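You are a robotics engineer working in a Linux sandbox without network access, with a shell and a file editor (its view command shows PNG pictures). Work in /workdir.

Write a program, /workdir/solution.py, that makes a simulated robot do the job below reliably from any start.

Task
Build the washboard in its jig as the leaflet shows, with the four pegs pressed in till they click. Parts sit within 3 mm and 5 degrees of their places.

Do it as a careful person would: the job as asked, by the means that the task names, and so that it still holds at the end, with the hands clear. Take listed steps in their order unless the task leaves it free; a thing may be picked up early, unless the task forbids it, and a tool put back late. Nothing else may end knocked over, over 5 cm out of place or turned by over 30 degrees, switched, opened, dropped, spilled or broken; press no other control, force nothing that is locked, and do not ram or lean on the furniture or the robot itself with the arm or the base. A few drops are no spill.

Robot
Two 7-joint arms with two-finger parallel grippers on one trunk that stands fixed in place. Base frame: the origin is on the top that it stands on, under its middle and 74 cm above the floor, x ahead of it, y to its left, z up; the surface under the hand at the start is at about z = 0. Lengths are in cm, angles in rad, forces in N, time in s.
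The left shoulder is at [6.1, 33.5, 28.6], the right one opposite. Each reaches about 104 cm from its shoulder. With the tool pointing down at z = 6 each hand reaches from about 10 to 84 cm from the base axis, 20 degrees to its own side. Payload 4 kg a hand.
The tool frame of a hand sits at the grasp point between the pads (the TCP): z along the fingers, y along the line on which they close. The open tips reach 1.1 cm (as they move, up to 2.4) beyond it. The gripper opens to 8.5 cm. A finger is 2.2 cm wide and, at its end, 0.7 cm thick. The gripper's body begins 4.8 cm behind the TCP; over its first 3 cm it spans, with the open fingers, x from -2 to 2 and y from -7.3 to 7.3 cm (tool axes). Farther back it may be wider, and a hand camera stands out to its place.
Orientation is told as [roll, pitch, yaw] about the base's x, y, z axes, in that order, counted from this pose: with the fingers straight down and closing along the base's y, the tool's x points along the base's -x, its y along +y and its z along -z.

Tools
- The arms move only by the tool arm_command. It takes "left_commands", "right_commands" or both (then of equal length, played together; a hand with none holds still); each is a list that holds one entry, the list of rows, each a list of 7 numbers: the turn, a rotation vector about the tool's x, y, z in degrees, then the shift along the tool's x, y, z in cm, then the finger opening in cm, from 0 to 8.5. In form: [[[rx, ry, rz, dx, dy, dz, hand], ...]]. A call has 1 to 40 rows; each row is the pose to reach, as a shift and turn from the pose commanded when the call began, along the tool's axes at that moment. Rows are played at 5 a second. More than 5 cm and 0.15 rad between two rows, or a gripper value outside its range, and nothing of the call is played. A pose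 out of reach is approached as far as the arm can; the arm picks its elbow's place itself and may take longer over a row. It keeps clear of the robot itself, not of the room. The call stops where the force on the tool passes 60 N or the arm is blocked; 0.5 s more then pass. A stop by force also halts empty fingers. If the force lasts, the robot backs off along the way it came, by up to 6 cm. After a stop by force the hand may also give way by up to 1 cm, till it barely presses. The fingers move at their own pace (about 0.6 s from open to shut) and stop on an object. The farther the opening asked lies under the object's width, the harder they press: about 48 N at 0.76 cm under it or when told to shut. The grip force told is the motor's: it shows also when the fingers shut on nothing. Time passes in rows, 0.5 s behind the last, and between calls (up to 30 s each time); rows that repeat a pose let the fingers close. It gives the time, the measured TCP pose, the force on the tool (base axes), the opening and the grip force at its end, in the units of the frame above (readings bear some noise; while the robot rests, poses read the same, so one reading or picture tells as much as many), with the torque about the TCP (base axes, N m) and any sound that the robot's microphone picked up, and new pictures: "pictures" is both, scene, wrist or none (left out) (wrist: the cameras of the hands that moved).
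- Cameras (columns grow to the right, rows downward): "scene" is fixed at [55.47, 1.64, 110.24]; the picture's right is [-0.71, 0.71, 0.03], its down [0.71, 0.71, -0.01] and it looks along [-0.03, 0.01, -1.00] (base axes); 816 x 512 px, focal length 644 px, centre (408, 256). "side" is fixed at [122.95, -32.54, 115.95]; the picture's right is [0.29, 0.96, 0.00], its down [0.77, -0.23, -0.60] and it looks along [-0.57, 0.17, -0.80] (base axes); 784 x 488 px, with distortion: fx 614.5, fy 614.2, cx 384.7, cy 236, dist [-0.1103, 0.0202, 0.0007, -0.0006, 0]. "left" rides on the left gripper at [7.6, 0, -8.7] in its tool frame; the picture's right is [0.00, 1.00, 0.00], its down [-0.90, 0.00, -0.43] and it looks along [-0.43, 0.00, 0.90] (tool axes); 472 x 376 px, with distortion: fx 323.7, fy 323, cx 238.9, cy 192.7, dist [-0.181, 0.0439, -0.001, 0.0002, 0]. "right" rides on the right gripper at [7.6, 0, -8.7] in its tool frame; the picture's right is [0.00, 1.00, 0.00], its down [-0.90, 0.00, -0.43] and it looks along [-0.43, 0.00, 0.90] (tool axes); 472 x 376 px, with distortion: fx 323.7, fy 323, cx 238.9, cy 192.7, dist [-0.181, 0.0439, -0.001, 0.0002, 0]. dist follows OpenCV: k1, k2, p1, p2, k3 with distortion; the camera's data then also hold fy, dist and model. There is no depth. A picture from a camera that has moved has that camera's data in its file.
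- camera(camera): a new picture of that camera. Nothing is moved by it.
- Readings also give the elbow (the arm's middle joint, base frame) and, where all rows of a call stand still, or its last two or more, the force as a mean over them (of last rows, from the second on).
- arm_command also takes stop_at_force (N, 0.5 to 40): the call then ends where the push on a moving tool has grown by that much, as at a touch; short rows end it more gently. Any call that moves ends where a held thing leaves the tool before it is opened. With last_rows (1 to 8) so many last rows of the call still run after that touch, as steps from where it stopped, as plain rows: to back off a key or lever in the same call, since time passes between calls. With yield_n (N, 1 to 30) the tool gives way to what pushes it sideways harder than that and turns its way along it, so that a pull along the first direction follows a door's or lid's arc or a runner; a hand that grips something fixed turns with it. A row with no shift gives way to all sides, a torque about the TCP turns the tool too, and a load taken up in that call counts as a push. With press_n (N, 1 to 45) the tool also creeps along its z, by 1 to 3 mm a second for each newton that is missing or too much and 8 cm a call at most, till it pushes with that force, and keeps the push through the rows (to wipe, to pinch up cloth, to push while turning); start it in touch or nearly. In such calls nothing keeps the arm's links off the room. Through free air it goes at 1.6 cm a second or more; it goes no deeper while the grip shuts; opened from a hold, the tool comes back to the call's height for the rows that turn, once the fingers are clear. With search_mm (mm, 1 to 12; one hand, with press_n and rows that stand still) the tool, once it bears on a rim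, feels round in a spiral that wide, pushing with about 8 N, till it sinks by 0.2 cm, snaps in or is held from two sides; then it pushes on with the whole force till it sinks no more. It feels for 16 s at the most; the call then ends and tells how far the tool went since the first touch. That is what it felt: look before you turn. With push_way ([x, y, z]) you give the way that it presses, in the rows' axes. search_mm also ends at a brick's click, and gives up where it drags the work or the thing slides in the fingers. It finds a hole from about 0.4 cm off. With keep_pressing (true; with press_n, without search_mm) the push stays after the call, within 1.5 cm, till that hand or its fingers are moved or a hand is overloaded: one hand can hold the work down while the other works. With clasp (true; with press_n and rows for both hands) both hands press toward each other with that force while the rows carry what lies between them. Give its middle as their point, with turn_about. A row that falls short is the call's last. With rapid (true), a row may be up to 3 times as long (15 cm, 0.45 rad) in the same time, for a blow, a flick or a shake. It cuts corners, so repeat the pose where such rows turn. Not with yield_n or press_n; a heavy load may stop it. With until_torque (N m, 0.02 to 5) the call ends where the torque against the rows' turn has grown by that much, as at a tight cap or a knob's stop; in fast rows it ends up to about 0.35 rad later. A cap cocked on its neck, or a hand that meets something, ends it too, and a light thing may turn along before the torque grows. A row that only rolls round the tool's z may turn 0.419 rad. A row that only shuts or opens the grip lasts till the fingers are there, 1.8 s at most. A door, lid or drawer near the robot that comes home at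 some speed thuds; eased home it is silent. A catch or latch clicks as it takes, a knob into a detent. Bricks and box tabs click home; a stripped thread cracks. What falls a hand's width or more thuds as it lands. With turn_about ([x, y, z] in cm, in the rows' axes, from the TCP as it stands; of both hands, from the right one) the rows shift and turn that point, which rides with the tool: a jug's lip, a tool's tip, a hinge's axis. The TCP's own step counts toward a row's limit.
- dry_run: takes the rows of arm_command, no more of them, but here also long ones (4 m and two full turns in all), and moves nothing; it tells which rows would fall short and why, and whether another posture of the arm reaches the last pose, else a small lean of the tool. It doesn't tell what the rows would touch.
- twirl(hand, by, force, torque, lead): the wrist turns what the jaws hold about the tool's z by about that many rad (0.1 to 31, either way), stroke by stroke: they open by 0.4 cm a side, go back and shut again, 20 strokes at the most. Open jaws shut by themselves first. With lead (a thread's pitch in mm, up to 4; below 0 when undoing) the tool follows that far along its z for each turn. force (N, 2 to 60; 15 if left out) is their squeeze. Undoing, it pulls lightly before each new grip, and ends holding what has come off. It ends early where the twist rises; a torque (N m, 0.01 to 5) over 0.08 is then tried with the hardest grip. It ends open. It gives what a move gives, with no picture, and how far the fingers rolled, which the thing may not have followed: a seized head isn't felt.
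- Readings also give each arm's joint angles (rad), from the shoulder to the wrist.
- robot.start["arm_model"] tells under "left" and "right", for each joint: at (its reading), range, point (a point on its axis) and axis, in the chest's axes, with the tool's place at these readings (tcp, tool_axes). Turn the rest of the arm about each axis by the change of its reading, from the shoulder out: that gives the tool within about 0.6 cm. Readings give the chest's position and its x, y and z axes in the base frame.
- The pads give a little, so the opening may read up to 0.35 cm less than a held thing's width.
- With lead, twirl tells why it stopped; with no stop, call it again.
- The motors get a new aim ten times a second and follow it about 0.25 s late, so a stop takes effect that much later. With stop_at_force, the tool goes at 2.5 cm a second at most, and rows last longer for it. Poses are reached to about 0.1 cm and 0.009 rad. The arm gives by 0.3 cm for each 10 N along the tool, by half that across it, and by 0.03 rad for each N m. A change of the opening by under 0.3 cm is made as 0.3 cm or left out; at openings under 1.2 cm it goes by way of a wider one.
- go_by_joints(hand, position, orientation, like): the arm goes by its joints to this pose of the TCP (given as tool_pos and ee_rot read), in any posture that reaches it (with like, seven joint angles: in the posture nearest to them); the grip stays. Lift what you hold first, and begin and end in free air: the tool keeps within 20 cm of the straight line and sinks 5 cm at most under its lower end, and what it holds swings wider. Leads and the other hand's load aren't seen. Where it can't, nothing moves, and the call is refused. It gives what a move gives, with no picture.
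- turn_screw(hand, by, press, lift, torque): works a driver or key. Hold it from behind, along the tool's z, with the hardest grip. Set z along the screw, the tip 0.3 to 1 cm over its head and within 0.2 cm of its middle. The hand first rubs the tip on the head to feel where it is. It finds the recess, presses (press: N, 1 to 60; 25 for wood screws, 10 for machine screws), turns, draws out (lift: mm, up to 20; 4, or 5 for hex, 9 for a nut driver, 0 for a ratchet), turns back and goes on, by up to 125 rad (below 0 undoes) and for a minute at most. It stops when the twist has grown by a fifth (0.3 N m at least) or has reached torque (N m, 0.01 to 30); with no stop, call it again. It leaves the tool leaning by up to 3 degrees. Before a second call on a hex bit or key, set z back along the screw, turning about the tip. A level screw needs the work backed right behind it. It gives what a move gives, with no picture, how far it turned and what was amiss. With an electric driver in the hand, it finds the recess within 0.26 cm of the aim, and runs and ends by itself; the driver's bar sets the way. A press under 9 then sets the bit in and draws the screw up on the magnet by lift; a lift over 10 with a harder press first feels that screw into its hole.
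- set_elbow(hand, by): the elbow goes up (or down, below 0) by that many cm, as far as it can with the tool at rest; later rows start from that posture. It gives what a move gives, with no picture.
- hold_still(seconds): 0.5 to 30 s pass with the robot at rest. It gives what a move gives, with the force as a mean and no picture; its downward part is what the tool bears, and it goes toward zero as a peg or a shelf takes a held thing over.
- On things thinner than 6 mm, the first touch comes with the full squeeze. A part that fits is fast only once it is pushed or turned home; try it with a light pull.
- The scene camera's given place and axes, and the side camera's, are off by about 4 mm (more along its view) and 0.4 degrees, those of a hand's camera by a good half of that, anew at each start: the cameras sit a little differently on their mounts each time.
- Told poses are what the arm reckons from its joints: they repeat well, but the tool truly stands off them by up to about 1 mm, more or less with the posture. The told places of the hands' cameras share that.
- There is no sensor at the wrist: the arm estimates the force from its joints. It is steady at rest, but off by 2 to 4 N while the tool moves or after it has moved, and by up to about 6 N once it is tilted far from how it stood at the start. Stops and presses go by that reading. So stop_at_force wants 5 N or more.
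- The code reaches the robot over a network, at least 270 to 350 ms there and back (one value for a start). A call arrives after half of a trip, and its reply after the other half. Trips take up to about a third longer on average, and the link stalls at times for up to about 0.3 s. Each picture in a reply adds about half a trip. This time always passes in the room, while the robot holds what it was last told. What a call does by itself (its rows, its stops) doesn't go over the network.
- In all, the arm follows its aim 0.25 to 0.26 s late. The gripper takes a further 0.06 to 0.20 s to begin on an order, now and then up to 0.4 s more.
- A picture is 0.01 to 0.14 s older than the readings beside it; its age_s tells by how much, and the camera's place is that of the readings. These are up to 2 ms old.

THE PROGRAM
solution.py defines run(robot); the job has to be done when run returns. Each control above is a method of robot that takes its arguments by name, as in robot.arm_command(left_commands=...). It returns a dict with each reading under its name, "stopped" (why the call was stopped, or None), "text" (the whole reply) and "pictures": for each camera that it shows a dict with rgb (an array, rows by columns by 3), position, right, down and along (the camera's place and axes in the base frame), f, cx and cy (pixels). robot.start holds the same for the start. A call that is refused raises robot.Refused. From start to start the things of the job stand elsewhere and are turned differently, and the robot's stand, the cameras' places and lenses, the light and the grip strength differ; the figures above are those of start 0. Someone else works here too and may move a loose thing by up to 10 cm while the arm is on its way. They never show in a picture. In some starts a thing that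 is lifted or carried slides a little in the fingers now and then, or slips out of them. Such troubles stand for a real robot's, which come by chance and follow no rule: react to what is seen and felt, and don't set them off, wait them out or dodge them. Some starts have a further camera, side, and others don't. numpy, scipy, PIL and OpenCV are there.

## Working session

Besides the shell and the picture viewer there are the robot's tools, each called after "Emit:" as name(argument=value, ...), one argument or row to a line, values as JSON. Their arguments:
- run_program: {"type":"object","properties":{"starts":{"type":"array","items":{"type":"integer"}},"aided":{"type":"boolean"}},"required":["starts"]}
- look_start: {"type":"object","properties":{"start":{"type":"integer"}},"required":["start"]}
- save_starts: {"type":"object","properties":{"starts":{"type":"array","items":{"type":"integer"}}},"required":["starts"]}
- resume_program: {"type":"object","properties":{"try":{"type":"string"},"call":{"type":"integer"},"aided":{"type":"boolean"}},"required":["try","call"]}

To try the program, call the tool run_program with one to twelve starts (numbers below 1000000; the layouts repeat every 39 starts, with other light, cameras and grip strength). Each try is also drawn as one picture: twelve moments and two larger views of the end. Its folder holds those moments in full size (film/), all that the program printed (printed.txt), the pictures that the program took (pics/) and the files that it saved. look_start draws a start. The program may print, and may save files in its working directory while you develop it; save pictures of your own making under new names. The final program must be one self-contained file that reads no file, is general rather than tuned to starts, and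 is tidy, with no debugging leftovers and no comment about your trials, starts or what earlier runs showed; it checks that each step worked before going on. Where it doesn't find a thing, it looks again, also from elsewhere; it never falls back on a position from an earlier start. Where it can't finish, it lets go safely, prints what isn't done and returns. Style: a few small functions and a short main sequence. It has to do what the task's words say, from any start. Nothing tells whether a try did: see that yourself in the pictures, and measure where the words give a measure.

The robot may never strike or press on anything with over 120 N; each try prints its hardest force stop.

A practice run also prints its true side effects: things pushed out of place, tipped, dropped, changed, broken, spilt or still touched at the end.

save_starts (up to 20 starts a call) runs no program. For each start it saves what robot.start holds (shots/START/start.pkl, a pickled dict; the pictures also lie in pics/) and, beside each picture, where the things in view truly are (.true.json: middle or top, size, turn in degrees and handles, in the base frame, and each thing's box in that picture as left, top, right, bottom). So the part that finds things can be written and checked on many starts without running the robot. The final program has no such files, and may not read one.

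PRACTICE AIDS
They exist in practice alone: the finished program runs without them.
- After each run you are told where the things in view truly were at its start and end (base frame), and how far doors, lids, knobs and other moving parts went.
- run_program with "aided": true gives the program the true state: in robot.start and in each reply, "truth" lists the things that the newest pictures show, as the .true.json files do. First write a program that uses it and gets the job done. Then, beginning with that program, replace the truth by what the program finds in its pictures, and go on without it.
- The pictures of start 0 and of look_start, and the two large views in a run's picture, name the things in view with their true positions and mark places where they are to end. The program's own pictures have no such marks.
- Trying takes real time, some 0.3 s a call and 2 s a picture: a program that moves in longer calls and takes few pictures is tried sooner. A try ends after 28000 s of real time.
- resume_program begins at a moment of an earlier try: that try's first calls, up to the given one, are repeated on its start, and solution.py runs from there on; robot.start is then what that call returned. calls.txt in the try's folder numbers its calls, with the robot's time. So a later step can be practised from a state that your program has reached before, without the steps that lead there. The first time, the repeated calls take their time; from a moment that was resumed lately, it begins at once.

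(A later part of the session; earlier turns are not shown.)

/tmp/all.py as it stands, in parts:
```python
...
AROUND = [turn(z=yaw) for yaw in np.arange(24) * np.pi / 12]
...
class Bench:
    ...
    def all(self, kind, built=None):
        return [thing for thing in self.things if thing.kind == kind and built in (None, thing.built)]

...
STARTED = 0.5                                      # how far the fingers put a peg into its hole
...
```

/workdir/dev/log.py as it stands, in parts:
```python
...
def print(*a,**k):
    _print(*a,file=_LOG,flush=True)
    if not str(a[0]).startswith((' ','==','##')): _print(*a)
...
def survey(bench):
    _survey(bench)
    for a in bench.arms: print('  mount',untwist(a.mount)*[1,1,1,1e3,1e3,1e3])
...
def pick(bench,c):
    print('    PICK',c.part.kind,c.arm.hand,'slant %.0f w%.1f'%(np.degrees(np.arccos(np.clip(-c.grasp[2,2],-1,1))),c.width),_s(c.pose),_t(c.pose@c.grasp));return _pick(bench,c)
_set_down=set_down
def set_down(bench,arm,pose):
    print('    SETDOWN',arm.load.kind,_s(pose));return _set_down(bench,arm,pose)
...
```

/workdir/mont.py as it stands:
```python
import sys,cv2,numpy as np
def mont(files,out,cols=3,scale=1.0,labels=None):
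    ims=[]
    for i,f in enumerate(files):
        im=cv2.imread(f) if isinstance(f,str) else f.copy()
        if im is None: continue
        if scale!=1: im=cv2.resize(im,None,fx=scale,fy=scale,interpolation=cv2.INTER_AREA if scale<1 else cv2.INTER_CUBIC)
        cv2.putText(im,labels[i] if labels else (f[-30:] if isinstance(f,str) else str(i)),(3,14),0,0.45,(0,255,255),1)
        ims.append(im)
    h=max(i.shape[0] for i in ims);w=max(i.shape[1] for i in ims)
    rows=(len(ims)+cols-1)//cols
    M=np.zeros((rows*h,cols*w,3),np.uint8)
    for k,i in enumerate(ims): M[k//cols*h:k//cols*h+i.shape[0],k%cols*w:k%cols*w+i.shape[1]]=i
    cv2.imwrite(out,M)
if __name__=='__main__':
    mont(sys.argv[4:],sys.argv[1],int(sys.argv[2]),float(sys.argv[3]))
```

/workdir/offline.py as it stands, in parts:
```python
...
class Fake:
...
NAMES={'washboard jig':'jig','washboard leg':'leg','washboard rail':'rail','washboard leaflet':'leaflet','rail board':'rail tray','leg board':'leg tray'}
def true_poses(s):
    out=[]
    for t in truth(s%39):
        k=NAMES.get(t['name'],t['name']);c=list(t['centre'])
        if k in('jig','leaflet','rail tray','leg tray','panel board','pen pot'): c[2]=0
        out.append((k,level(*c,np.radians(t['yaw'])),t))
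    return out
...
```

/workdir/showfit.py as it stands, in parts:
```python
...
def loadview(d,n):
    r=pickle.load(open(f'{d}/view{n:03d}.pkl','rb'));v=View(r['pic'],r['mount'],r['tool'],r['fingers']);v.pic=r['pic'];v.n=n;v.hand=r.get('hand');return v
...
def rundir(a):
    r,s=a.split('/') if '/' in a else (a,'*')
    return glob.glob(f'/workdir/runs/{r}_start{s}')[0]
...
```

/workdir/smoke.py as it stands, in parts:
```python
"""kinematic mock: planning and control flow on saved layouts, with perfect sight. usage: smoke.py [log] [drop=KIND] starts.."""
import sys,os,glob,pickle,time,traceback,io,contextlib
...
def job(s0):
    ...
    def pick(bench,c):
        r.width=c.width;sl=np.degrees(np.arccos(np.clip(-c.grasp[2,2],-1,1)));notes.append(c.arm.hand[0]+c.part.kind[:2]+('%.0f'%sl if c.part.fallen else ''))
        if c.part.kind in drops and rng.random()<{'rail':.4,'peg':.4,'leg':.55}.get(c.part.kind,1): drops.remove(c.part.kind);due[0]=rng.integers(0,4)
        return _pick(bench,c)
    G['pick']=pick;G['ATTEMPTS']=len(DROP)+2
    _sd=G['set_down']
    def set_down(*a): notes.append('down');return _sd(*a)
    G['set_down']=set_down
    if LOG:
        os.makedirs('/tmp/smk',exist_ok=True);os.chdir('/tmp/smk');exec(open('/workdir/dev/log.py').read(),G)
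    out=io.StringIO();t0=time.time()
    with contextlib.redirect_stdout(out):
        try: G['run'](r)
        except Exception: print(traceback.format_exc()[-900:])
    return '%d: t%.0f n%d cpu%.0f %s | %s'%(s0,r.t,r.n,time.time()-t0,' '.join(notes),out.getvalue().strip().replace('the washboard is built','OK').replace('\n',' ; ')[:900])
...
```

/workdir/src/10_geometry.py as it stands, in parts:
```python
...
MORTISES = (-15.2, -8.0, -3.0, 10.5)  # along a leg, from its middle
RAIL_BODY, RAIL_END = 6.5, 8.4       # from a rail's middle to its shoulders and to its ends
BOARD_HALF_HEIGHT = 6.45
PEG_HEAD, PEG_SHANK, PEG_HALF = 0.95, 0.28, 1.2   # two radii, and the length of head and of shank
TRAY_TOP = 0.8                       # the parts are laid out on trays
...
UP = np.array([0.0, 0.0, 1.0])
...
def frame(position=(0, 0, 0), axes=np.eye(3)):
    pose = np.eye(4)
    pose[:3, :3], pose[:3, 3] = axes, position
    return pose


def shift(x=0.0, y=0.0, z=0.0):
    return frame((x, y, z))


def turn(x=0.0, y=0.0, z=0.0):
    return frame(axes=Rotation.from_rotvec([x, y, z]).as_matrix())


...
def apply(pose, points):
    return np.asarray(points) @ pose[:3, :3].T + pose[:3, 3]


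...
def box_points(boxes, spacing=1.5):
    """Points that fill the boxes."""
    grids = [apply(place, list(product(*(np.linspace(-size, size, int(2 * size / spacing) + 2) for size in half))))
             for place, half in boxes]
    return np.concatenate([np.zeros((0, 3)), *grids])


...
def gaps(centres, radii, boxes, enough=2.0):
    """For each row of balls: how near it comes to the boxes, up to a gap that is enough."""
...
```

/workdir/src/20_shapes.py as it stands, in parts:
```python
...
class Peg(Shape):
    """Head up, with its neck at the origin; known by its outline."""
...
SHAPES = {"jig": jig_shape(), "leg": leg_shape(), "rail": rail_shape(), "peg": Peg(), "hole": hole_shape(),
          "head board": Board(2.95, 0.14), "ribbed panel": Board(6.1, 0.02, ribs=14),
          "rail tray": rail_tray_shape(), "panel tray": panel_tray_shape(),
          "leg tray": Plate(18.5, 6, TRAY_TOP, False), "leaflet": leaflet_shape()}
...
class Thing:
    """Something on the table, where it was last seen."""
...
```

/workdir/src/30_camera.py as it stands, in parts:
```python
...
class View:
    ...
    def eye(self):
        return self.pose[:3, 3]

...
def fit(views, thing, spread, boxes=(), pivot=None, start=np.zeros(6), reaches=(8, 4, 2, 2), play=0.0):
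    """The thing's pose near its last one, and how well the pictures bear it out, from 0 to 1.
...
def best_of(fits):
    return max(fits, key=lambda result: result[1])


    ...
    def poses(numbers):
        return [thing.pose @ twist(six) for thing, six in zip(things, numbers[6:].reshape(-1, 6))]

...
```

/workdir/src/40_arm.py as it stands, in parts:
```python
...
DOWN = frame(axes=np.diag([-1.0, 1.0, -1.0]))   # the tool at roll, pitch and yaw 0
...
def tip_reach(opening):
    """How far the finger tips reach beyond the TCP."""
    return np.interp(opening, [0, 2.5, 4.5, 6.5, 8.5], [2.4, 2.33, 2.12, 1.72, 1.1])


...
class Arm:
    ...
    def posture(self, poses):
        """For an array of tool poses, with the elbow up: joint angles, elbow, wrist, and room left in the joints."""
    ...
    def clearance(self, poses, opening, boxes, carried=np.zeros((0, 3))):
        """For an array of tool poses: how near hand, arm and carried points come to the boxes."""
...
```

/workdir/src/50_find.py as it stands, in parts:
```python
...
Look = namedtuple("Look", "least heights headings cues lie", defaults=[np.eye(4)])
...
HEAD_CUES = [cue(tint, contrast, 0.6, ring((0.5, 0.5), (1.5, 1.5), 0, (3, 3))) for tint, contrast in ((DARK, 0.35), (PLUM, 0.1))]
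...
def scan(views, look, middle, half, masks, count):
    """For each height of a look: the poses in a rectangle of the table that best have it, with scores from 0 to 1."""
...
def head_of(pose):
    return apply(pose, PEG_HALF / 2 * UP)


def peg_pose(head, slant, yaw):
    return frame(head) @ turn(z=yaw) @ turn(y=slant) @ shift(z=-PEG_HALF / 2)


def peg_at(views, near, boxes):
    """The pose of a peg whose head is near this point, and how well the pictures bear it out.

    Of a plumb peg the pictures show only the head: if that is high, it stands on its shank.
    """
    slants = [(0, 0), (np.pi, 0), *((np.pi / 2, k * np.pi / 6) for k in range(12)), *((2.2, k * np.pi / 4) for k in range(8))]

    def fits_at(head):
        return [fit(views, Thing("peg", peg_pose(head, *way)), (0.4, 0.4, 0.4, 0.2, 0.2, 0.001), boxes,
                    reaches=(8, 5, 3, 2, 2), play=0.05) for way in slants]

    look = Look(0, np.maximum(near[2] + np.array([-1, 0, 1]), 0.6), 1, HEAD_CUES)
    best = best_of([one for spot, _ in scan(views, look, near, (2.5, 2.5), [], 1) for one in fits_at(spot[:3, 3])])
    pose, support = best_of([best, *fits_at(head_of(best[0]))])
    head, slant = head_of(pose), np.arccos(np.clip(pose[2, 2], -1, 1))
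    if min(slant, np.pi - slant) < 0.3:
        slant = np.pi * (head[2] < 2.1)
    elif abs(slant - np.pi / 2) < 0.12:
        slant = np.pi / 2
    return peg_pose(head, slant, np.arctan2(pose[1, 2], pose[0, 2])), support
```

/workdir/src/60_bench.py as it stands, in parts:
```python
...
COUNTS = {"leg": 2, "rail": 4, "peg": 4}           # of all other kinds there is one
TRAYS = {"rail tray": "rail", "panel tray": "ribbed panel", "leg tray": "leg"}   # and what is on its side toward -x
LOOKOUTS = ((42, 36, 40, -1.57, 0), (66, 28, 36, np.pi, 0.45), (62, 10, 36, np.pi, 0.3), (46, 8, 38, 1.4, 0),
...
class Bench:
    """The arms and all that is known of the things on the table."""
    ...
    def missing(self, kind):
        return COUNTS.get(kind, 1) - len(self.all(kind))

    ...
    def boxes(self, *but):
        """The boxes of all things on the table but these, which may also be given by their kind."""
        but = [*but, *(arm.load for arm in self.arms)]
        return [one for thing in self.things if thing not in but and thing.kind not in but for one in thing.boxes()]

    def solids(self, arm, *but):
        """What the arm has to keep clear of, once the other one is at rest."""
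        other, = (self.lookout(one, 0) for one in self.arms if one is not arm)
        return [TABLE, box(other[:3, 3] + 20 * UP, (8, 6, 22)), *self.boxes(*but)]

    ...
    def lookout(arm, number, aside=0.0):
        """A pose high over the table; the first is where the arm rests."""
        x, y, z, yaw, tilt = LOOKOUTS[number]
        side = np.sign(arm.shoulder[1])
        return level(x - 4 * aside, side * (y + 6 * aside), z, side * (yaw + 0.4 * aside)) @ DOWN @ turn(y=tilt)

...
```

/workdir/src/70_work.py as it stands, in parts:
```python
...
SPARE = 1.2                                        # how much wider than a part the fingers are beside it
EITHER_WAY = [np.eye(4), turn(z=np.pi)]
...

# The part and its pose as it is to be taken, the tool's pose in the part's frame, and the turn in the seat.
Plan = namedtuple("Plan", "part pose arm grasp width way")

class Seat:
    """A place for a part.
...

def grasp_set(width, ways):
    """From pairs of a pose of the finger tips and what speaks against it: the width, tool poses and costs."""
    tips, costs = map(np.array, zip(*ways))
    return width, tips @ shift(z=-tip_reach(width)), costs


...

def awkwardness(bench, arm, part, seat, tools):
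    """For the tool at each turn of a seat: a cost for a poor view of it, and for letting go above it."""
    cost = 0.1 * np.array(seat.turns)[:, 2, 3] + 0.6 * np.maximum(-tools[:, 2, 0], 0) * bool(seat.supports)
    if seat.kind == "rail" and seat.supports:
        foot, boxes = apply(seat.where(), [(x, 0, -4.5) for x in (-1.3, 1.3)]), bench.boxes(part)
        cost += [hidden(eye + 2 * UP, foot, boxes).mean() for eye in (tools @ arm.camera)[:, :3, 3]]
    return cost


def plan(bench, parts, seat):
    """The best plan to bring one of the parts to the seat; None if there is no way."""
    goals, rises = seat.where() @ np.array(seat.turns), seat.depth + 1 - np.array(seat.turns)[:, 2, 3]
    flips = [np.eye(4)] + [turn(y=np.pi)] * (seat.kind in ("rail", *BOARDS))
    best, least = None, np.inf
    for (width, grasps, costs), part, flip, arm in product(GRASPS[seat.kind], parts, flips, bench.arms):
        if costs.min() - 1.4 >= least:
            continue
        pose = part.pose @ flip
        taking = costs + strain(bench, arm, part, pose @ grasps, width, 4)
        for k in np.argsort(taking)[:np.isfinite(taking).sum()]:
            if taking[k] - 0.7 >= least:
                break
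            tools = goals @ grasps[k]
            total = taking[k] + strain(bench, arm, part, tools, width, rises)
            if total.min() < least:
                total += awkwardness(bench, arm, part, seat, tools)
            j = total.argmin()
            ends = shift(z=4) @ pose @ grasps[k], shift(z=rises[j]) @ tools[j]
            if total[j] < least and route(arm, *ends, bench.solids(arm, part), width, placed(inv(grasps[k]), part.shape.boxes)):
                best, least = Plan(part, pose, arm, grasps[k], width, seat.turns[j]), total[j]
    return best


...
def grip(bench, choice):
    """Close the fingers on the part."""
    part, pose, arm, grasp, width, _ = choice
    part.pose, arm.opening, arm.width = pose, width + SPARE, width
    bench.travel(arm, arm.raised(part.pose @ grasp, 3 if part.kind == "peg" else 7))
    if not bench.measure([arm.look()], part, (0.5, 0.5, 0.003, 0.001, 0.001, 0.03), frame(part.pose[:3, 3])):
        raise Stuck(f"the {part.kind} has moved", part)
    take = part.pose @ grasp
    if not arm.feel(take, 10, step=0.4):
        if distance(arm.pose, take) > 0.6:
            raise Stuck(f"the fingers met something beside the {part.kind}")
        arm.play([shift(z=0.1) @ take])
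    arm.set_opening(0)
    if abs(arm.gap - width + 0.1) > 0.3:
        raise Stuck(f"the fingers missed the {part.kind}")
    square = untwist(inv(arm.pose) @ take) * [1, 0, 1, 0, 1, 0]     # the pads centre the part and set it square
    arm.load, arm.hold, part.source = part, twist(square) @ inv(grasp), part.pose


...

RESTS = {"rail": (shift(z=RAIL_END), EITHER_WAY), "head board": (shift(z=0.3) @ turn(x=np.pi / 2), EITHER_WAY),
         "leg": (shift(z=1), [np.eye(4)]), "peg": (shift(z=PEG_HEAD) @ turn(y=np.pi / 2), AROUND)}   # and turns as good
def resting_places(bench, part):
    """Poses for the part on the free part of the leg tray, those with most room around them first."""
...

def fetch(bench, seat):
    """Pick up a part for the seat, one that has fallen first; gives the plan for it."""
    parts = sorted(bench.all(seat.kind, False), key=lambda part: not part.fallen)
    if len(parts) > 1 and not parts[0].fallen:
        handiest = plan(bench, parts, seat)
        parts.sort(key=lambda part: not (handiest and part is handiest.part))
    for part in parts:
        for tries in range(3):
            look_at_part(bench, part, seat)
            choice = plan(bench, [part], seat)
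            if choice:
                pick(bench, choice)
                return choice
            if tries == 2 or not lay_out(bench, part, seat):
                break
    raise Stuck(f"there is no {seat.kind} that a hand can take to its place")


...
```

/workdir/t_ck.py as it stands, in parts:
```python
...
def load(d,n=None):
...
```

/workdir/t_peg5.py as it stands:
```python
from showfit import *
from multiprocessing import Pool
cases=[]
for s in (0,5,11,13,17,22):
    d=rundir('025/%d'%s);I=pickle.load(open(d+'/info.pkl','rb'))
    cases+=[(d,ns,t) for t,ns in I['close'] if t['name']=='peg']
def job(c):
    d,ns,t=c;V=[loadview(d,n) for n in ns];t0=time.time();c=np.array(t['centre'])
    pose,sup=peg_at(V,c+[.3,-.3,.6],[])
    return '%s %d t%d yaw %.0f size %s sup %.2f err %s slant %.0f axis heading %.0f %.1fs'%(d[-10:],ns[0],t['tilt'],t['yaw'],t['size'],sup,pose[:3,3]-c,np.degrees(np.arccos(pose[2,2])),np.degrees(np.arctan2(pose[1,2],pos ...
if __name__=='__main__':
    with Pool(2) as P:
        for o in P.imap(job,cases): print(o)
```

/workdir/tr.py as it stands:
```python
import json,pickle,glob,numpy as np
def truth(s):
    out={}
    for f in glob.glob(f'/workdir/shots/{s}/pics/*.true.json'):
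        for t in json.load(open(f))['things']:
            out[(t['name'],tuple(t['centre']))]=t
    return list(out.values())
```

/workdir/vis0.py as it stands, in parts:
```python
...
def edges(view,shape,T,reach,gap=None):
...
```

View /workdir/v/a.png

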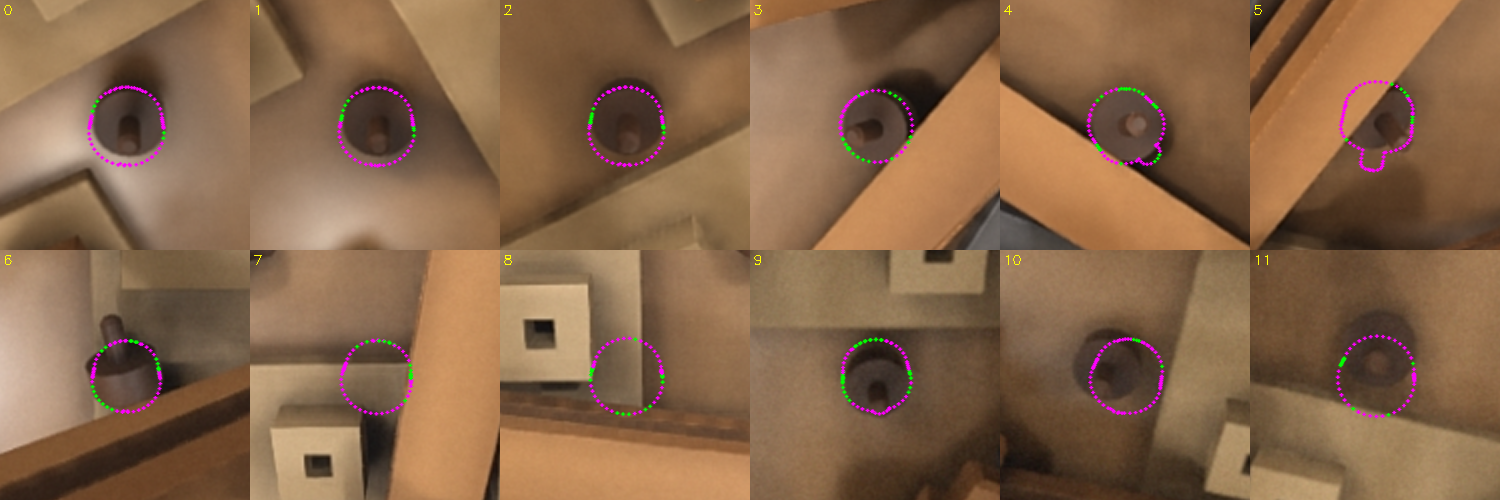

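```bash
cd /workdir && python3 - <<'E'
f='src/50_find.py'
s=open(f).read();i=s.index('def peg_at(')
open(f,'w').write(s[:i]+'''def at_rest(pose, boxes):
    """A peg's pose set plumb or level if it nearly is, and with its head on what is under it.

    Of a plumb peg the pictures show only the head: if that is high, the peg stands on its shank.
    """
    head, slant = head_of(pose), np.arccos(np.clip(pose[2, 2], -1, 1))
    column = head * [1, 1, 0] + np.arange(0, head[2], 0.02)[:, None] * UP
    ground = column[gaps(column[:, None], 0, boxes) < 0, 2].max(initial=0)
    if min(slant, np.pi - slant) < 0.3:
        slant = np.pi * (max(ground, head[2] - PEG_HALF / 2) < 1.9)
    elif abs(slant - np.pi / 2) < 0.08:
        slant = np.pi / 2
    radii, heights = np.array([Peg.radii[3:], Peg.heights[3:]])
    resting = ground + np.max(radii * np.sin(slant) - (heights - PEG_HALF / 2) * np.cos(slant))
    head[2] = resting if abs(resting - head[2]) < 0.7 else head[2]
    return peg_pose(head, slant, np.arctan2(pose[1, 2], pose[0, 2]))


def peg_at(views, near, boxes):
    """The pose of a peg whose head is near this point, and how well the pictures bear it out."""
    slants = [(0, 0), (np.pi, 0), *((np.pi / 2, k * np.pi / 6) for k in range(12)), *((2.2, k * np.pi / 4) for k in range(8))]

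    def fit_from(pose, spread, pivot=None):
        return fit(views, Thing("peg", pose), spread, boxes, pivot, reaches=(8, 5, 3, 2, 2), play=0.05)

    def fits_at(head):
        return [fit_from(peg_pose(head, *way), (0.4, 0.4, 0.4, 0.2, 0.2, 0.001)) for way in slants]

    look = Look(0, np.maximum(near[2] + np.array([-1, 0, 1]), 0.6), 1, HEAD_CUES)
    best = best_of([one for spot, _ in scan(views, look, near, (2.5, 2.5), [], 1) for one in fits_at(spot[:3, 3])])
    pose, support = best_of([best, *fits_at(head_of(best[0]))])
    pose = at_rest(pose, boxes)
    return fit_from(pose, (0.4, 0.4, 0.001, 0.001, 0.001, 0.03), frame(head_of(pose)))[0], support


''')
s=open('t_peg5.py').read()
s=s.replace("pose,sup=peg_at(V,c+[.3,-.3,.6],[])","""s=int(d.split('start')[1]);P=true_poses(s);tray=Thing('rail tray',[p for k,p,t in P if k=='rail tray'][0])
    pose,sup=peg_at(V,c+[.3,-.3,.6],tray.boxes())""").replace("np.arccos(pose[2,2])","np.arccos(np.clip(pose[2,2],-1,1))").replace(" size %s","").replace("t['size'],","")
open('t_peg5.py','w').write(s)
E
OMP_NUM_THREADS=1 python3 t_peg5.py
cat > t_pegplan.py <<'E'
"""which lying pegs have no plan? every loose peg of every layout, with axis headings that do not intersect anything"""
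from offline import *
from multiprocessing import Pool
def setup(s):
    b=Bench(Fake(s));P=true_poses(s)
    for k,p,t in P:
        if k in('jig','leaflet','rail tray','leg tray'): b.things.append(Thing(k,p))
    jig=b.all('jig')[0];B=[Thing('leg',jig.pose@shift(z=z)) for z in (2,17)]+[Thing('rail',jig.pose@shift(x,z=9.5)) for x in MORTISES]
    B+=[Thing('head board',jig.pose@shift(-11.6,z=9.45)),Thing('ribbed panel',jig.pose@shift(3.75,z=9.45))]
    for t in B: t.built=True
    b.things+=B
    for a in b.arms: a.aim=b.lookout(a,0)
    return b,P,[Thing('hole',r.pose@shift(z=RAIL_END)) for r in b.all('rail')]
def job(s):
    b,P,holes=setup(s);out=[]
    for k,p,t in P:
        if k!='peg' or t['tilt']<5: continue
        res=''
        for yaw in ([t['yaw']+90*k for k in range(4)] if t['tilt']<170 else [0]):
            pose=frame(t['centre'])@turn(z=np.radians(yaw))@turn(y=np.radians(t['tilt']));peg=Thing('peg',pose,True)
            pts=apply(pose,peg.shape.edges[:,0])
            if gaps(pts[None],0,b.boxes())[0]<-.12: res+='x';continue
            b.things.append(peg);hole=holes[s%4]
            seat=Seat("peg",[hole],lambda:hole.pose@shift(z=PEG_HALF-STARTED),AROUND,STARTED)
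            if plan(b,[peg],seat): res+='D'
            else:
                rest=next(resting_places(b,peg));res+='L' if any(plan(b,[peg],Seat('peg',[],lambda:r,AROUND,0)) for r in (rest,rest@turn(x=np.pi/2),rest@turn(x=np.pi),rest@turn(x=-np.pi/2))) else '-'
            b.things.remove(peg)
        out.append('%s t%d %s'%(apply(inv(b.all('rail tray')[0].pose),t['centre']).round(1).tolist() if '-' in res else '',t['tilt'],res))
    return '%d: '%s+' |'.join(out)
if __name__=='__main__':
    with Pool(2) as P:
        for o in P.imap(job,[int(a) for a in sys.argv[1:]] or range(39)): print(o,flush=True)
E
time OMP_NUM_THREADS=1 python3 t_pegplan.py
```

```text
025_start0 54 t90 yaw -65 sup 0.67 err [ 0.02 -0.07 -0.08] slant 90 axis heading -156 2.5s
025_start0 57 t0 yaw 135 sup 1.00 err [ 0.13  0.02 -0.02] slant 0 axis heading 66 2.5s
025_start0 60 t90 yaw 0 sup 0.75 err [ 0.14 -0.03 -0.06] slant 90 axis heading -0 2.6s
025_start0 63 t0 yaw -175 sup 0.78 err [ 0.14  0.03 -0.02] slant 0 axis heading 15 2.4s
025_start5 48 t0 yaw 135 sup 0.99 err [ 0.03 -0.05 -0.02] slant 0 axis heading -28 2.6s
025_start5 51 t180 yaw 165 sup 0.88 err [-0.02 -0.06 -0.1 ] slant 180 axis heading 42 2.8s
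025_start5 54 t90 yaw -67 sup 0.89 err [-0.   -0.08 -0.06] slant 90 axis heading -67 2.9s
025_start5 57 t0 yaw 135 sup 0.83 err [-0.04 -0.14 -0.02] slant 0 axis heading 103 3.0s
25_start11 46 t150 yaw -128 sup 0.41 err [-0.06 -0.26 -0.03] slant 155 axis heading 91 2.8s
25_start13 40 t90 yaw -65 sup 0.80 err [ 0.08 -0.09  0.02] slant 90 axis heading 25 2.7s
25_start13 43 t180 yaw 106 sup 1.00 err [ 0.03 -0.06 -0.1 ] slant 180 axis heading -148 2.7s
25_start17 48 t90 yaw -167 sup 0.46 err [-0.22  0.99  0.08] slant 180 axis heading 32 2.6s
25_start17 51 t117 yaw 101 sup 0.81 err [-0.04  0.07  0.01] slant 118 axis heading 77 2.8s
25_start22 54 t0 yaw 90 sup 0.99 err [-0.06 -0.02 -0.02] slant 0 axis heading 54 2.8s
25_start22 57 t90 yaw -90 sup 0.37 err [-1.49  2.05  0.14] slant 180 axis heading -47 3.6s
25_start22 60 t180 yaw -128 sup 0.77 err [-0.01  0.03 -0.1 ] slant 180 axis heading 55 3.2s
25_start22 63 t0 yaw 90 sup 1.00 err [ 0.04 -0.05 -0.02] slant 0 axis heading -86 3.2s
0: [0.4, -6.8, 1.8] t90 D-LD | t90 DDDD
1:  t90 LDDD
2: [1.4, -10.5, 1.7] t90 --xx | t90 LDLL
3: [0.7, -7.9, 1.8] t90 LD-L |[-8.0, -4.0, 1.0] t90 -LDL | t90 LDDL
4:  t96 Lxxx |[-0.8, 13.8, 1.0] t90 D-D-
5: [8.3, -4.4, 1.2] t180 - |[3.7, 13.6, 1.0] t90 -L-L
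6: 
7: [4.0, -7.4, 1.8] t90 -xxD |[-4.4, -13.5, 1.0] t90 -LD- | t90 DDDD
8: [4.5, -6.5, 1.8] t90 D-D- | t90 DDDD | t90 DxxD
9:  t90 DDDD | t90 LDDL
10:  t90 DDDD | t90 DLLL
11: [3.4, -7.2, 1.8] t90 L--- | t90 DDDD |[3.7, 14.1, 1.0] t90 --L-
12: 
13: [5.8, -9.3, 1.8] t90 -xxx |[8.9, -4.0, 1.2] t180 - |[8.0, 3.6, 1.0] t90 ----
14:  t90 DDDL | t90 LDDL
15: [1.4, -11.3, 1.7] t90 D--- | t97 xxxx |[-2.1, 14.1, 1.0] t90 ----
16: [7.9, -2.4, 0.9] t90 -D-- | t90 DDDD
17: [1.2, -11.5, 1.8] t90 L-D- |[7.6, -4.6, 1.2] t117 L--- | t90 LLDL
18: [0.4, -4.2, 1.8] t90 ---- |[-7.2, -10.7, 1.0] t96 -xx- |[-9.2, 3.2, 1.2] t180 -
19: [1.3, -2.8, 1.8] t90 -xx- |[-3.7, 13.2, 1.0] t90 ----
20: [1.7, -8.0, 1.8] t90 D-xx |[2.5, -13.3, 1.0] t90 -L-D | t90 DDDD
21: [1.1, -9.2, 1.8] t90 -L-- |[5.5, -7.5, 1.8] t90 -DL- | t90 LLLD
22: [6.1, -6.1, 1.8] t90 DDL- |[8.3, -1.2, 0.9] t90 L---
23: [3.6, -6.0, 1.8] t90 D--- |[3.7, -13.3, 1.0] t90 D--- |[-6.9, -0.6, 1.7] t90 -LLD
24: [2.0, -5.7, 1.8] t90 ---- |[5.1, -13.3, 1.0] t90 DDL- | t90 LDDD
25:  t90 DDDD | t90 DDDD | t90 DDDD
26: [3.0, -5.6, 1.8] t90 -D-- | t90 DLLL |[0.8, 13.6, 1.0] t90 -L--
27: [0.9, -6.9, 1.8] t90 LL-L | t90 LLLL | t90 LDDD
28: [5.7, -7.5, 1.7] t90 -L-D | t90 DDDD |[5.8, 1.1, 1.7] t90 -D-D
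29: [2.0, -13.4, 1.0] t90 ---L |[8.1, 1.0, 1.0] t90 -L-L
30: [1.2, -8.6, 1.7] t90 L--- |[7.8, -5.6, 1.0] t90 LDL- | t90 LDLL
31:  t90 DDDD
32: [7.9, 13.2, 1.0] t90 DDL-
33: [6.2, 3.0, 1.8] t90 --L-
34:  t90 DDDD | t90 DDDL
35: [7.2, -4.2, 1.0] t96 --xx | t90 LLLD
36: [0.6, -7.2, 1.8] t90 DL-D | t90 DDDL |[2.5, 13.3, 1.0] t90 --D-
37: [12.7, -5.3, 1.0] t90 Dx-L
38: [9.8, 1.3, 0.9] t90 --D-
real	1m54.421s
user	3m34.023s
sys	0m0.301s
```

```bash
cd /workdir && python3 - <<'E'
def sub(f,a,b,n=1):
    s=open(f).read(); assert a in s,(f,a); open(f,'w').write(s.replace(a,b,n))
f='src/70_work.py'
s=open(f).read();i=s.index('def grasp_set(');j=s.index('def awkwardness(')
open(f,'w').write(s[:i]+'''def grasp_set(width, ways, spare=SPARE):
    """From pairs of a pose of the finger tips and what speaks against it: tool poses, costs and the openings."""
    tips, costs = map(np.array, zip(*ways))
    return tips @ shift(z=-tip_reach(width)), costs + 0.6 * (SPARE - spare), (width, width + spare)


def from_above(z, tilts=(0, -0.25, 0.25), x=0.0, cost=0.0):
    return [(shift(x, z=z) @ way @ DOWN @ turn(y=tilt), cost + abs(tilt)) for way, tilt in product(EITHER_WAY, tilts)]


def aslant(about, slants, spins, depths, sides=(0,), cost=0.0):
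    """The finger tips by depths beyond the origin of a frame, with the hand at slants in degrees to its z."""
    return [(about @ spin @ turn(y=slant) @ DOWN @ shift(side, z=depth) @ way,
             cost + 0.3 * min(slant, 0.5) + 0.7 * (max(depths) - depth) + 0.5 * abs(side))
            for slant, spin, depth, side, way in product(np.radians(slants), spins, depths, sides, EITHER_WAY)]


LYING = (45, 60, 75, 90, 105)
BY_ITS_FACES = grasp_set(0.6, from_above(BOARD_HALF_HEIGHT - 3.4))
BY_ITS_EDGES = [way for z in (5.2, 3.5) for way in aslant(shift(z=z), LYING, AROUND[6::12], np.linspace(0.8, -0.8, 17), cost=1.5)]
BY_ITS_SIDES = [way for x, z in product((0, -2, 2, -4, 4), (-0.6, -0.3, 0, 0.3))
                for way in from_above(z, (0, -0.25, 0.25, -0.5, 0.5), x, 0.1 * abs(x) + z + 0.6)]
BY_ITS_BODY = [way for z in (2.5, 0.5, 4.5) for way in aslant(shift(z=z), LYING, AROUND[::6], (0.9, 0.5, 0.1), cost=1.5 + 0.1 * abs(z - 2.5))]
BY_ITS_HEAD = aslant(shift(z=0.45), (0, 30, *LYING, 120, 135), AROUND, (0.75, 0.5, 0.3), (0, -0.35, 0.35, -0.7, 0.7))
END_TO_END = [way for spin in AROUND for way in aslant(spin @ turn(np.pi / 2), [0], [np.eye(4)], (0.75, 0.5, 0.3), (0, -0.4, 0.4, -0.7, 0.7), 1)]
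GRASPS = {
    "leg": [grasp_set(3.2, BY_ITS_SIDES, spare) for spare in (SPARE, 0.5)],
    "rail": [grasp_set(2.4, from_above(RAIL_END - 5.6)), *(grasp_set(2.4, BY_ITS_BODY, spare) for spare in (SPARE, 0.5))],
    "head board": [BY_ITS_FACES, *(grasp_set(5.9, BY_ITS_EDGES, spare) for spare in (SPARE, 0.5))],
    "ribbed panel": [BY_ITS_FACES],
    "peg": [grasp_set(width, ways, spare) for width, ways in ((1.9, BY_ITS_HEAD), (2.3, END_TO_END)) for spare in (SPARE, 0.35)],
}


def strain(bench, arm, part, poses, openings, rise):
    """For tool poses at a part: below 0 if the arm is easy there and that much higher, infinite if it cannot be there."""
    room, free, higher = np.zeros(len(poses)), np.full(len(poses), 0.2), poses.copy()
    higher[:, 2, 3] += rise
    able = (poses[:, 2, 2] < 0.05) & (np.abs(poses[:, 2, 1]) < 0.45)
    if able.any():
        room[able] = np.minimum(arm.posture(poses[able])[3], arm.posture(higher[able])[3])
    able = room > 0
    for opening in openings:
        if able.any():
            free[able] = np.minimum(free[able], arm.clearance(poses[able], opening, bench.solids(arm, part)))
            able &= free > 0.02
    return np.where(able, -np.minimum(room, 0.5) - free, np.inf)


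'''+s[j:])
sub(f,'"part pose arm grasp width way"','"part pose arm grasp openings way"')
sub(f,'''# The part and its pose as it is to be taken, the tool's pose in the part's frame, and the turn in the seat.''','''# How to move a part: the pose that it is taken to have, the tool's pose in its frame, the openings of the fingers
# on it and beside it, and its turn in the seat.''')
sub(f,'for (width, grasps, costs), part','for (grasps, costs, openings), part')
sub(f,'pose @ grasps, width, 4)','pose @ grasps, openings, 4)')
sub(f,'tools, width, rises)','tools, openings, rises)')
sub(f,'bench.solids(arm, part), width, placed','bench.solids(arm, part), openings[0], placed')
sub(f,'grasps[k], width, seat.turns[j])','grasps[k], openings, seat.turns[j])')
sub(f,'''    part, pose, arm, grasp, width, _ = choice
    part.pose, arm.opening, arm.width = pose, width + SPARE, width
''','''    part, arm, grasp = choice.part, choice.arm, choice.grasp
    part.pose, (arm.width, arm.opening) = choice.pose, choice.openings
''')
sub(f,'abs(arm.gap - width + 0.1)','abs(arm.gap - arm.width + 0.1)')
s=open(f).read();i=s.index('RESTS = {');j=s.index('def fetch(')
open(f,'w').write(s[:i]+'''RESTS = {"leg": (1, np.eye(4), [np.eye(4)]), "rail": (RAIL_END, np.eye(4), EITHER_WAY),   # height, lie, and turns as good
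         "head board": (0.3, turn(x=np.pi / 2), EITHER_WAY), "peg": (PEG_HEAD, turn(y=np.pi / 2), AROUND)}


def resting_places(bench, part):
    """Seats for the part on the free part of the leg tray, those with most room around them first."""
    for tray in bench.all("leg tray") if part.kind in RESTS else []:
        height, lie, spins = RESTS[part.kind]
        places = np.array([shift(x, y, TRAY_TOP + height) @ yaw for x, y, yaw in product((0, -6, 6, -12, 12), (0, -3, 3), AROUND[::2])])
        points = np.array([apply(place @ lie, box_points(part.shape.boxes)) for place in places])
        room = gaps(apply(tray.pose, points), 0, bench.boxes(part, tray), 5) * (np.abs(points) < (19, 7, 99)).all((1, 2))
        turns = [shift(z=drop) @ lie @ spin for drop, spin in product((0, 0.35, 0.7), spins)]
        for place in tray.pose @ places[np.argsort(-room, kind="stable")[:min(24, np.sum(room > 1))]]:
            yield Seat(part.kind, [], place.copy, turns, 1)


def lay_out(bench, part, seat):
    """Set the part down so that a hand can take it to the seat; True if there was a way to."""
    lying = part.pose
    for rest in resting_places(bench, part):
        choice = plan(bench, [part], rest)
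        part.pose = rest.where() @ rest.turns[0]
        onward = choice and plan(bench, [part], seat)
        part.pose = lying
        if onward:
            pick(bench, choice)
            set_down(bench, choice.arm, rest.where() @ choice.way)
            return True
    return False


'''+s[j:])
sub(f,'cost = 0.1 * np.array(seat.turns)[:, 2, 3] +','cost = 0.4 * np.sqrt(np.array(seat.turns)[:, 2, 3]) +')
sub('dev/log.py',",c.width),_s",",c.openings[1]),_s")
sub('smoke.py',"r.width=c.width","r.width=c.openings[0]")
s=open('t_pegplan.py').read()
i=s.index("                rest=next(");j=s.index("            b.things.remove")
s=s[:i]+"                res+='L' if any(plan(b,[peg],r) for r in list(resting_places(b,peg))[:12:2]) else '-'\n"+s[j:]
s=s.replace("peg=Thing('peg',pose,True)","pose=at_rest(pose,b.boxes());peg=Thing('peg',pose,True)")
open('t_pegplan.py','w').write(s)
E
time OMP_NUM_THREADS=1 python3 t_pegplan.py
```

```text
0:  t90 DLLD | t90 DDDD
1:  t90 LDLD
2: [1.4, -10.5, 1.7] t90 -Lxx | t90 LDLL
3:  t90 LDLL | t90 LLDL | t90 LDDL
4:  t96 Lxxx | t90 DLLL
5:  t180 L | t90 LLLD
6: 
7:  t90 LxxD | t90 LLDL | t90 LDDD
8:  t90 LDDL | t90 DDDD | t90 DxxD
9:  t90 DDDL | t90 LDDL
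10:  t90 DDDD | t90 DLLL
11:  t90 LLLL | t90 DDDD | t90 LLLL
12: 
13:  t90 Lxxx | t180 L | t90 LLLL
14:  t90 DDDL | t90 LDDL
15:  t90 DDLL | t97 xxxx | t90 LLLL
16:  t90 LDLD | t90 DDDD
17:  t90 LLDD | t117 LLLL | t90 LLDL
18: [0.4, -4.2, 1.8] t90 ---- | t96 LxxL | t180 L
19:  t90 LxxL |[-3.7, 13.2, 1.0] t90 -L-L
20:  t90 DLxx | t90 DLDD | t90 DDDD
21:  t90 LLLL | t90 LDLL | t90 LLLD
22:  t90 DDLL | t90 LLLL
23:  t90 DLLL | t90 DLLL | t90 LLDD
24:  t90 DLLD | t90 DDLL | t90 LDDD
25:  t90 DDDD | t90 DDDD | t90 DDDD
26:  t90 LDLL | t90 DLLL | t90 LLLL
27:  t90 LLLL | t90 LLLL | t90 LDLD
28:  t90 LLLD | t90 DDDD | t90 LDLD
29:  t90 LLLL | t90 LLLL
30:  t90 DLLL | t90 LDLL | t90 LDLL
31:  t90 DDDD
32:  t90 DDLL
33:  t90 LLLL
34:  t90 DDDD | t90 DDDD
35:  t96 LLxx | t90 DLLD
36:  t90 DLLD | t90 LDDL | t90 LLDL
37:  t90 DxLL
38:  t90 LLDL
real	4m30.095s
user	8m11.260s
sys	0m1.681s
```

```bash
cd /workdir && cat > t_survey.py <<'E'
"""offline: first survey (views 1-10) of a run, then a later survey if info.pkl has one"""
from showfit import *
from multiprocessing import Pool
import offline
def run_survey(b,d,ns):
    V=[loadview(d,n) for n in ns];calls=[0]
    def vf(arm,poses): calls[0]+=1;return [v for v in V if v.hand==arm.hand]
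    b.views_from=vf
    for a in b.arms: a.mount=[inv(v.told)@v.pose for v in V if v.hand==a.hand][0]
    t0=time.time();survey(b);return ' %.0fs x%d'%(time.time()-t0,calls[0]//2)
def report(b,T):
    out=[]
    for t in b.things:
        c=[u for u in T if NAMES.get(u['name'],u['name']).replace('panel board','panel tray')==t.kind]
        if not c: out.append(t.kind+'?');continue
        u=min(c,key=lambda u:norm(t.pose[:2,3]-u['centre'][:2]));e=norm(t.pose[:2,3]-u['centre'][:2])
        if t.fallen or e>(.3 if t.kind!='leaflet' else 5): out.append('%s%s e%.1f'%(t.kind,'*'*t.fallen,e))
    return ' '.join(out)+' missing %s'%[k for k in SHAPES if k not in('hole','peg') and b.missing(k)]
def job(r):
    d=rundir(r);s=int(r.split('/')[1]);f=Fake(s);b=Bench(f)
    v=loadview(d,1);w=loadview(d,6)
    import offline
    _c=offline.calibrate;offline.calibrate=lambda *a:None
    out=r+run_survey(b,d,range(1,11))+' '+report(b,truth(s))
    if os.path.exists(d+'/info.pkl'):
        I=pickle.load(open(d+'/info.pkl','rb'))
        out+='\n    later'+run_survey(b,d,I['survey'])+' '+report(b,I['truth'])
    offline.calibrate=_c
    return out
if __name__=='__main__':
    with Pool(2) as P:
        for o in P.imap(job,sys.argv[1:]): print(o,flush=True)
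E
time OMP_NUM_THREADS=1 python3 t_survey.py 022/12 022/7 022/6 025/0 025/5 025/11 025/13 025/17 025/22
```

```text
022/12 21s x1 panel tray? missing []
022/7 20s x1 panel tray? missing []
022/6 23s x1 rail tray e0.3 panel tray? missing []
025/0 32s x1 panel tray? missing []
    later 120s x1 head board e23.6 rail* e0.1 rail* e8.0 rail* e8.7 ribbed panel e3.4 missing []
025/5 40s x1 leaflet? panel tray? missing []
    later 189s x2 head board* e0.1 rail* e0.1 rail* e12.3 leg* e0.1 rail* e0.1 missing []
025/11 16s x1 panel tray? missing []
    later 130s x3 leg* e0.2 head board* e0.3 rail* e0.1 rail* e0.1 missing ['rail']
025/13 15s x1 panel tray? missing []
    later 52s x1 leg* e0.1 head board* e4.0 rail* e0.1 rail* e0.1 missing []
025/17 14s x1 panel tray? missing []
    later 133s x1 leg* e0.1 head board* e0.1 rail* e0.1 rail* e0.1 rail* e0.1 ribbed panel e49.4 missing []
Still running in the background as job /tmp/bash_jobs.1000/ba02abfa2cd9 (pid 7218).
```

```bash
cd /workdir; ls; ls src dev; ps aux | grep -E "python|t_survey" | grep -v grep; wc -l src/*; cat /tmp/bash_jobs.1000/ba02abfa2cd9/stdout | tail -30
```

```text
__pycache__
ba1.py
build.sh
dev
kin.py
lg.sh
lib0.py
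mont.py
offline.py
padfit.py
pics
resume.sh
runs
shots
showfit.py
smoke.py
solution.py
src
src_old1
src_old2
start0
t_board.py
t_ck.py
t_fall.py
t_fallviews.py
t_find.py
t_leaf.py
t_pads.py
t_peg.py
t_peg2.py
t_peg3.py
t_peg4.py
t_peg5.py
t_pegcol.py
t_pegplan.py
t_pegshape.py
t_pegtint.py
t_pegviews.py
t_probe.py
t_scan.py
t_spots.py
t_stock.py
t_survey.py
tr.py
v
vis0.py
dev:
_resume.py
aided.py
collect.py
log.py
probe1.py
probe2.py
probe3.py
probe4.py

src:
10_geometry.py
20_shapes.py
30_camera.py
40_arm.py
50_find.py
60_bench.py
70_work.py
80_pegs.py
90_main.py
  145 src/10_geometry.py
  195 src/20_shapes.py
  182 src/30_camera.py
  230 src/40_arm.py
  182 src/50_find.py
  214 src/60_bench.py
  340 src/70_work.py
   46 src/80_pegs.py
  128 src/90_main.py
 1662 total
022/12 21s x1 panel tray? missing []
022/7 20s x1 panel tray? missing []
022/6 23s x1 rail tray e0.3 panel tray? missing []
025/0 32s x1 panel tray? missing []
    later 120s x1 head board e23.6 rail* e0.1 rail* e8.0 rail* e8.7 ribbed panel e3.4 missing []
025/5 40s x1 leaflet? panel tray? missing []
    later 189s x2 head board* e0.1 rail* e0.1 rail* e12.3 leg* e0.1 rail* e0.1 missing []
025/11 16s x1 panel tray? missing []
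    later 130s x3 leg* e0.2 head board* e0.3 rail* e0.1 rail* e0.1 missing ['rail']
025/13 15s x1 panel tray? missing []
    later 52s x1 leg* e0.1 head board* e4.0 rail* e0.1 rail* e0.1 missing []
025/17 14s x1 panel tray? missing []
    later 133s x1 leg* e0.1 head board* e0.1 rail* e0.1 rail* e0.1 rail* e0.1 ribbed panel e49.4 missing []
025/22 23s x1 panel tray? missing []
    later 283s x3 leg* e0.1 leg* e0.0 head board* e0.0 rail* e0.1 rail* e0.1 rail* e1.9 missing ['ribbed panel']
```

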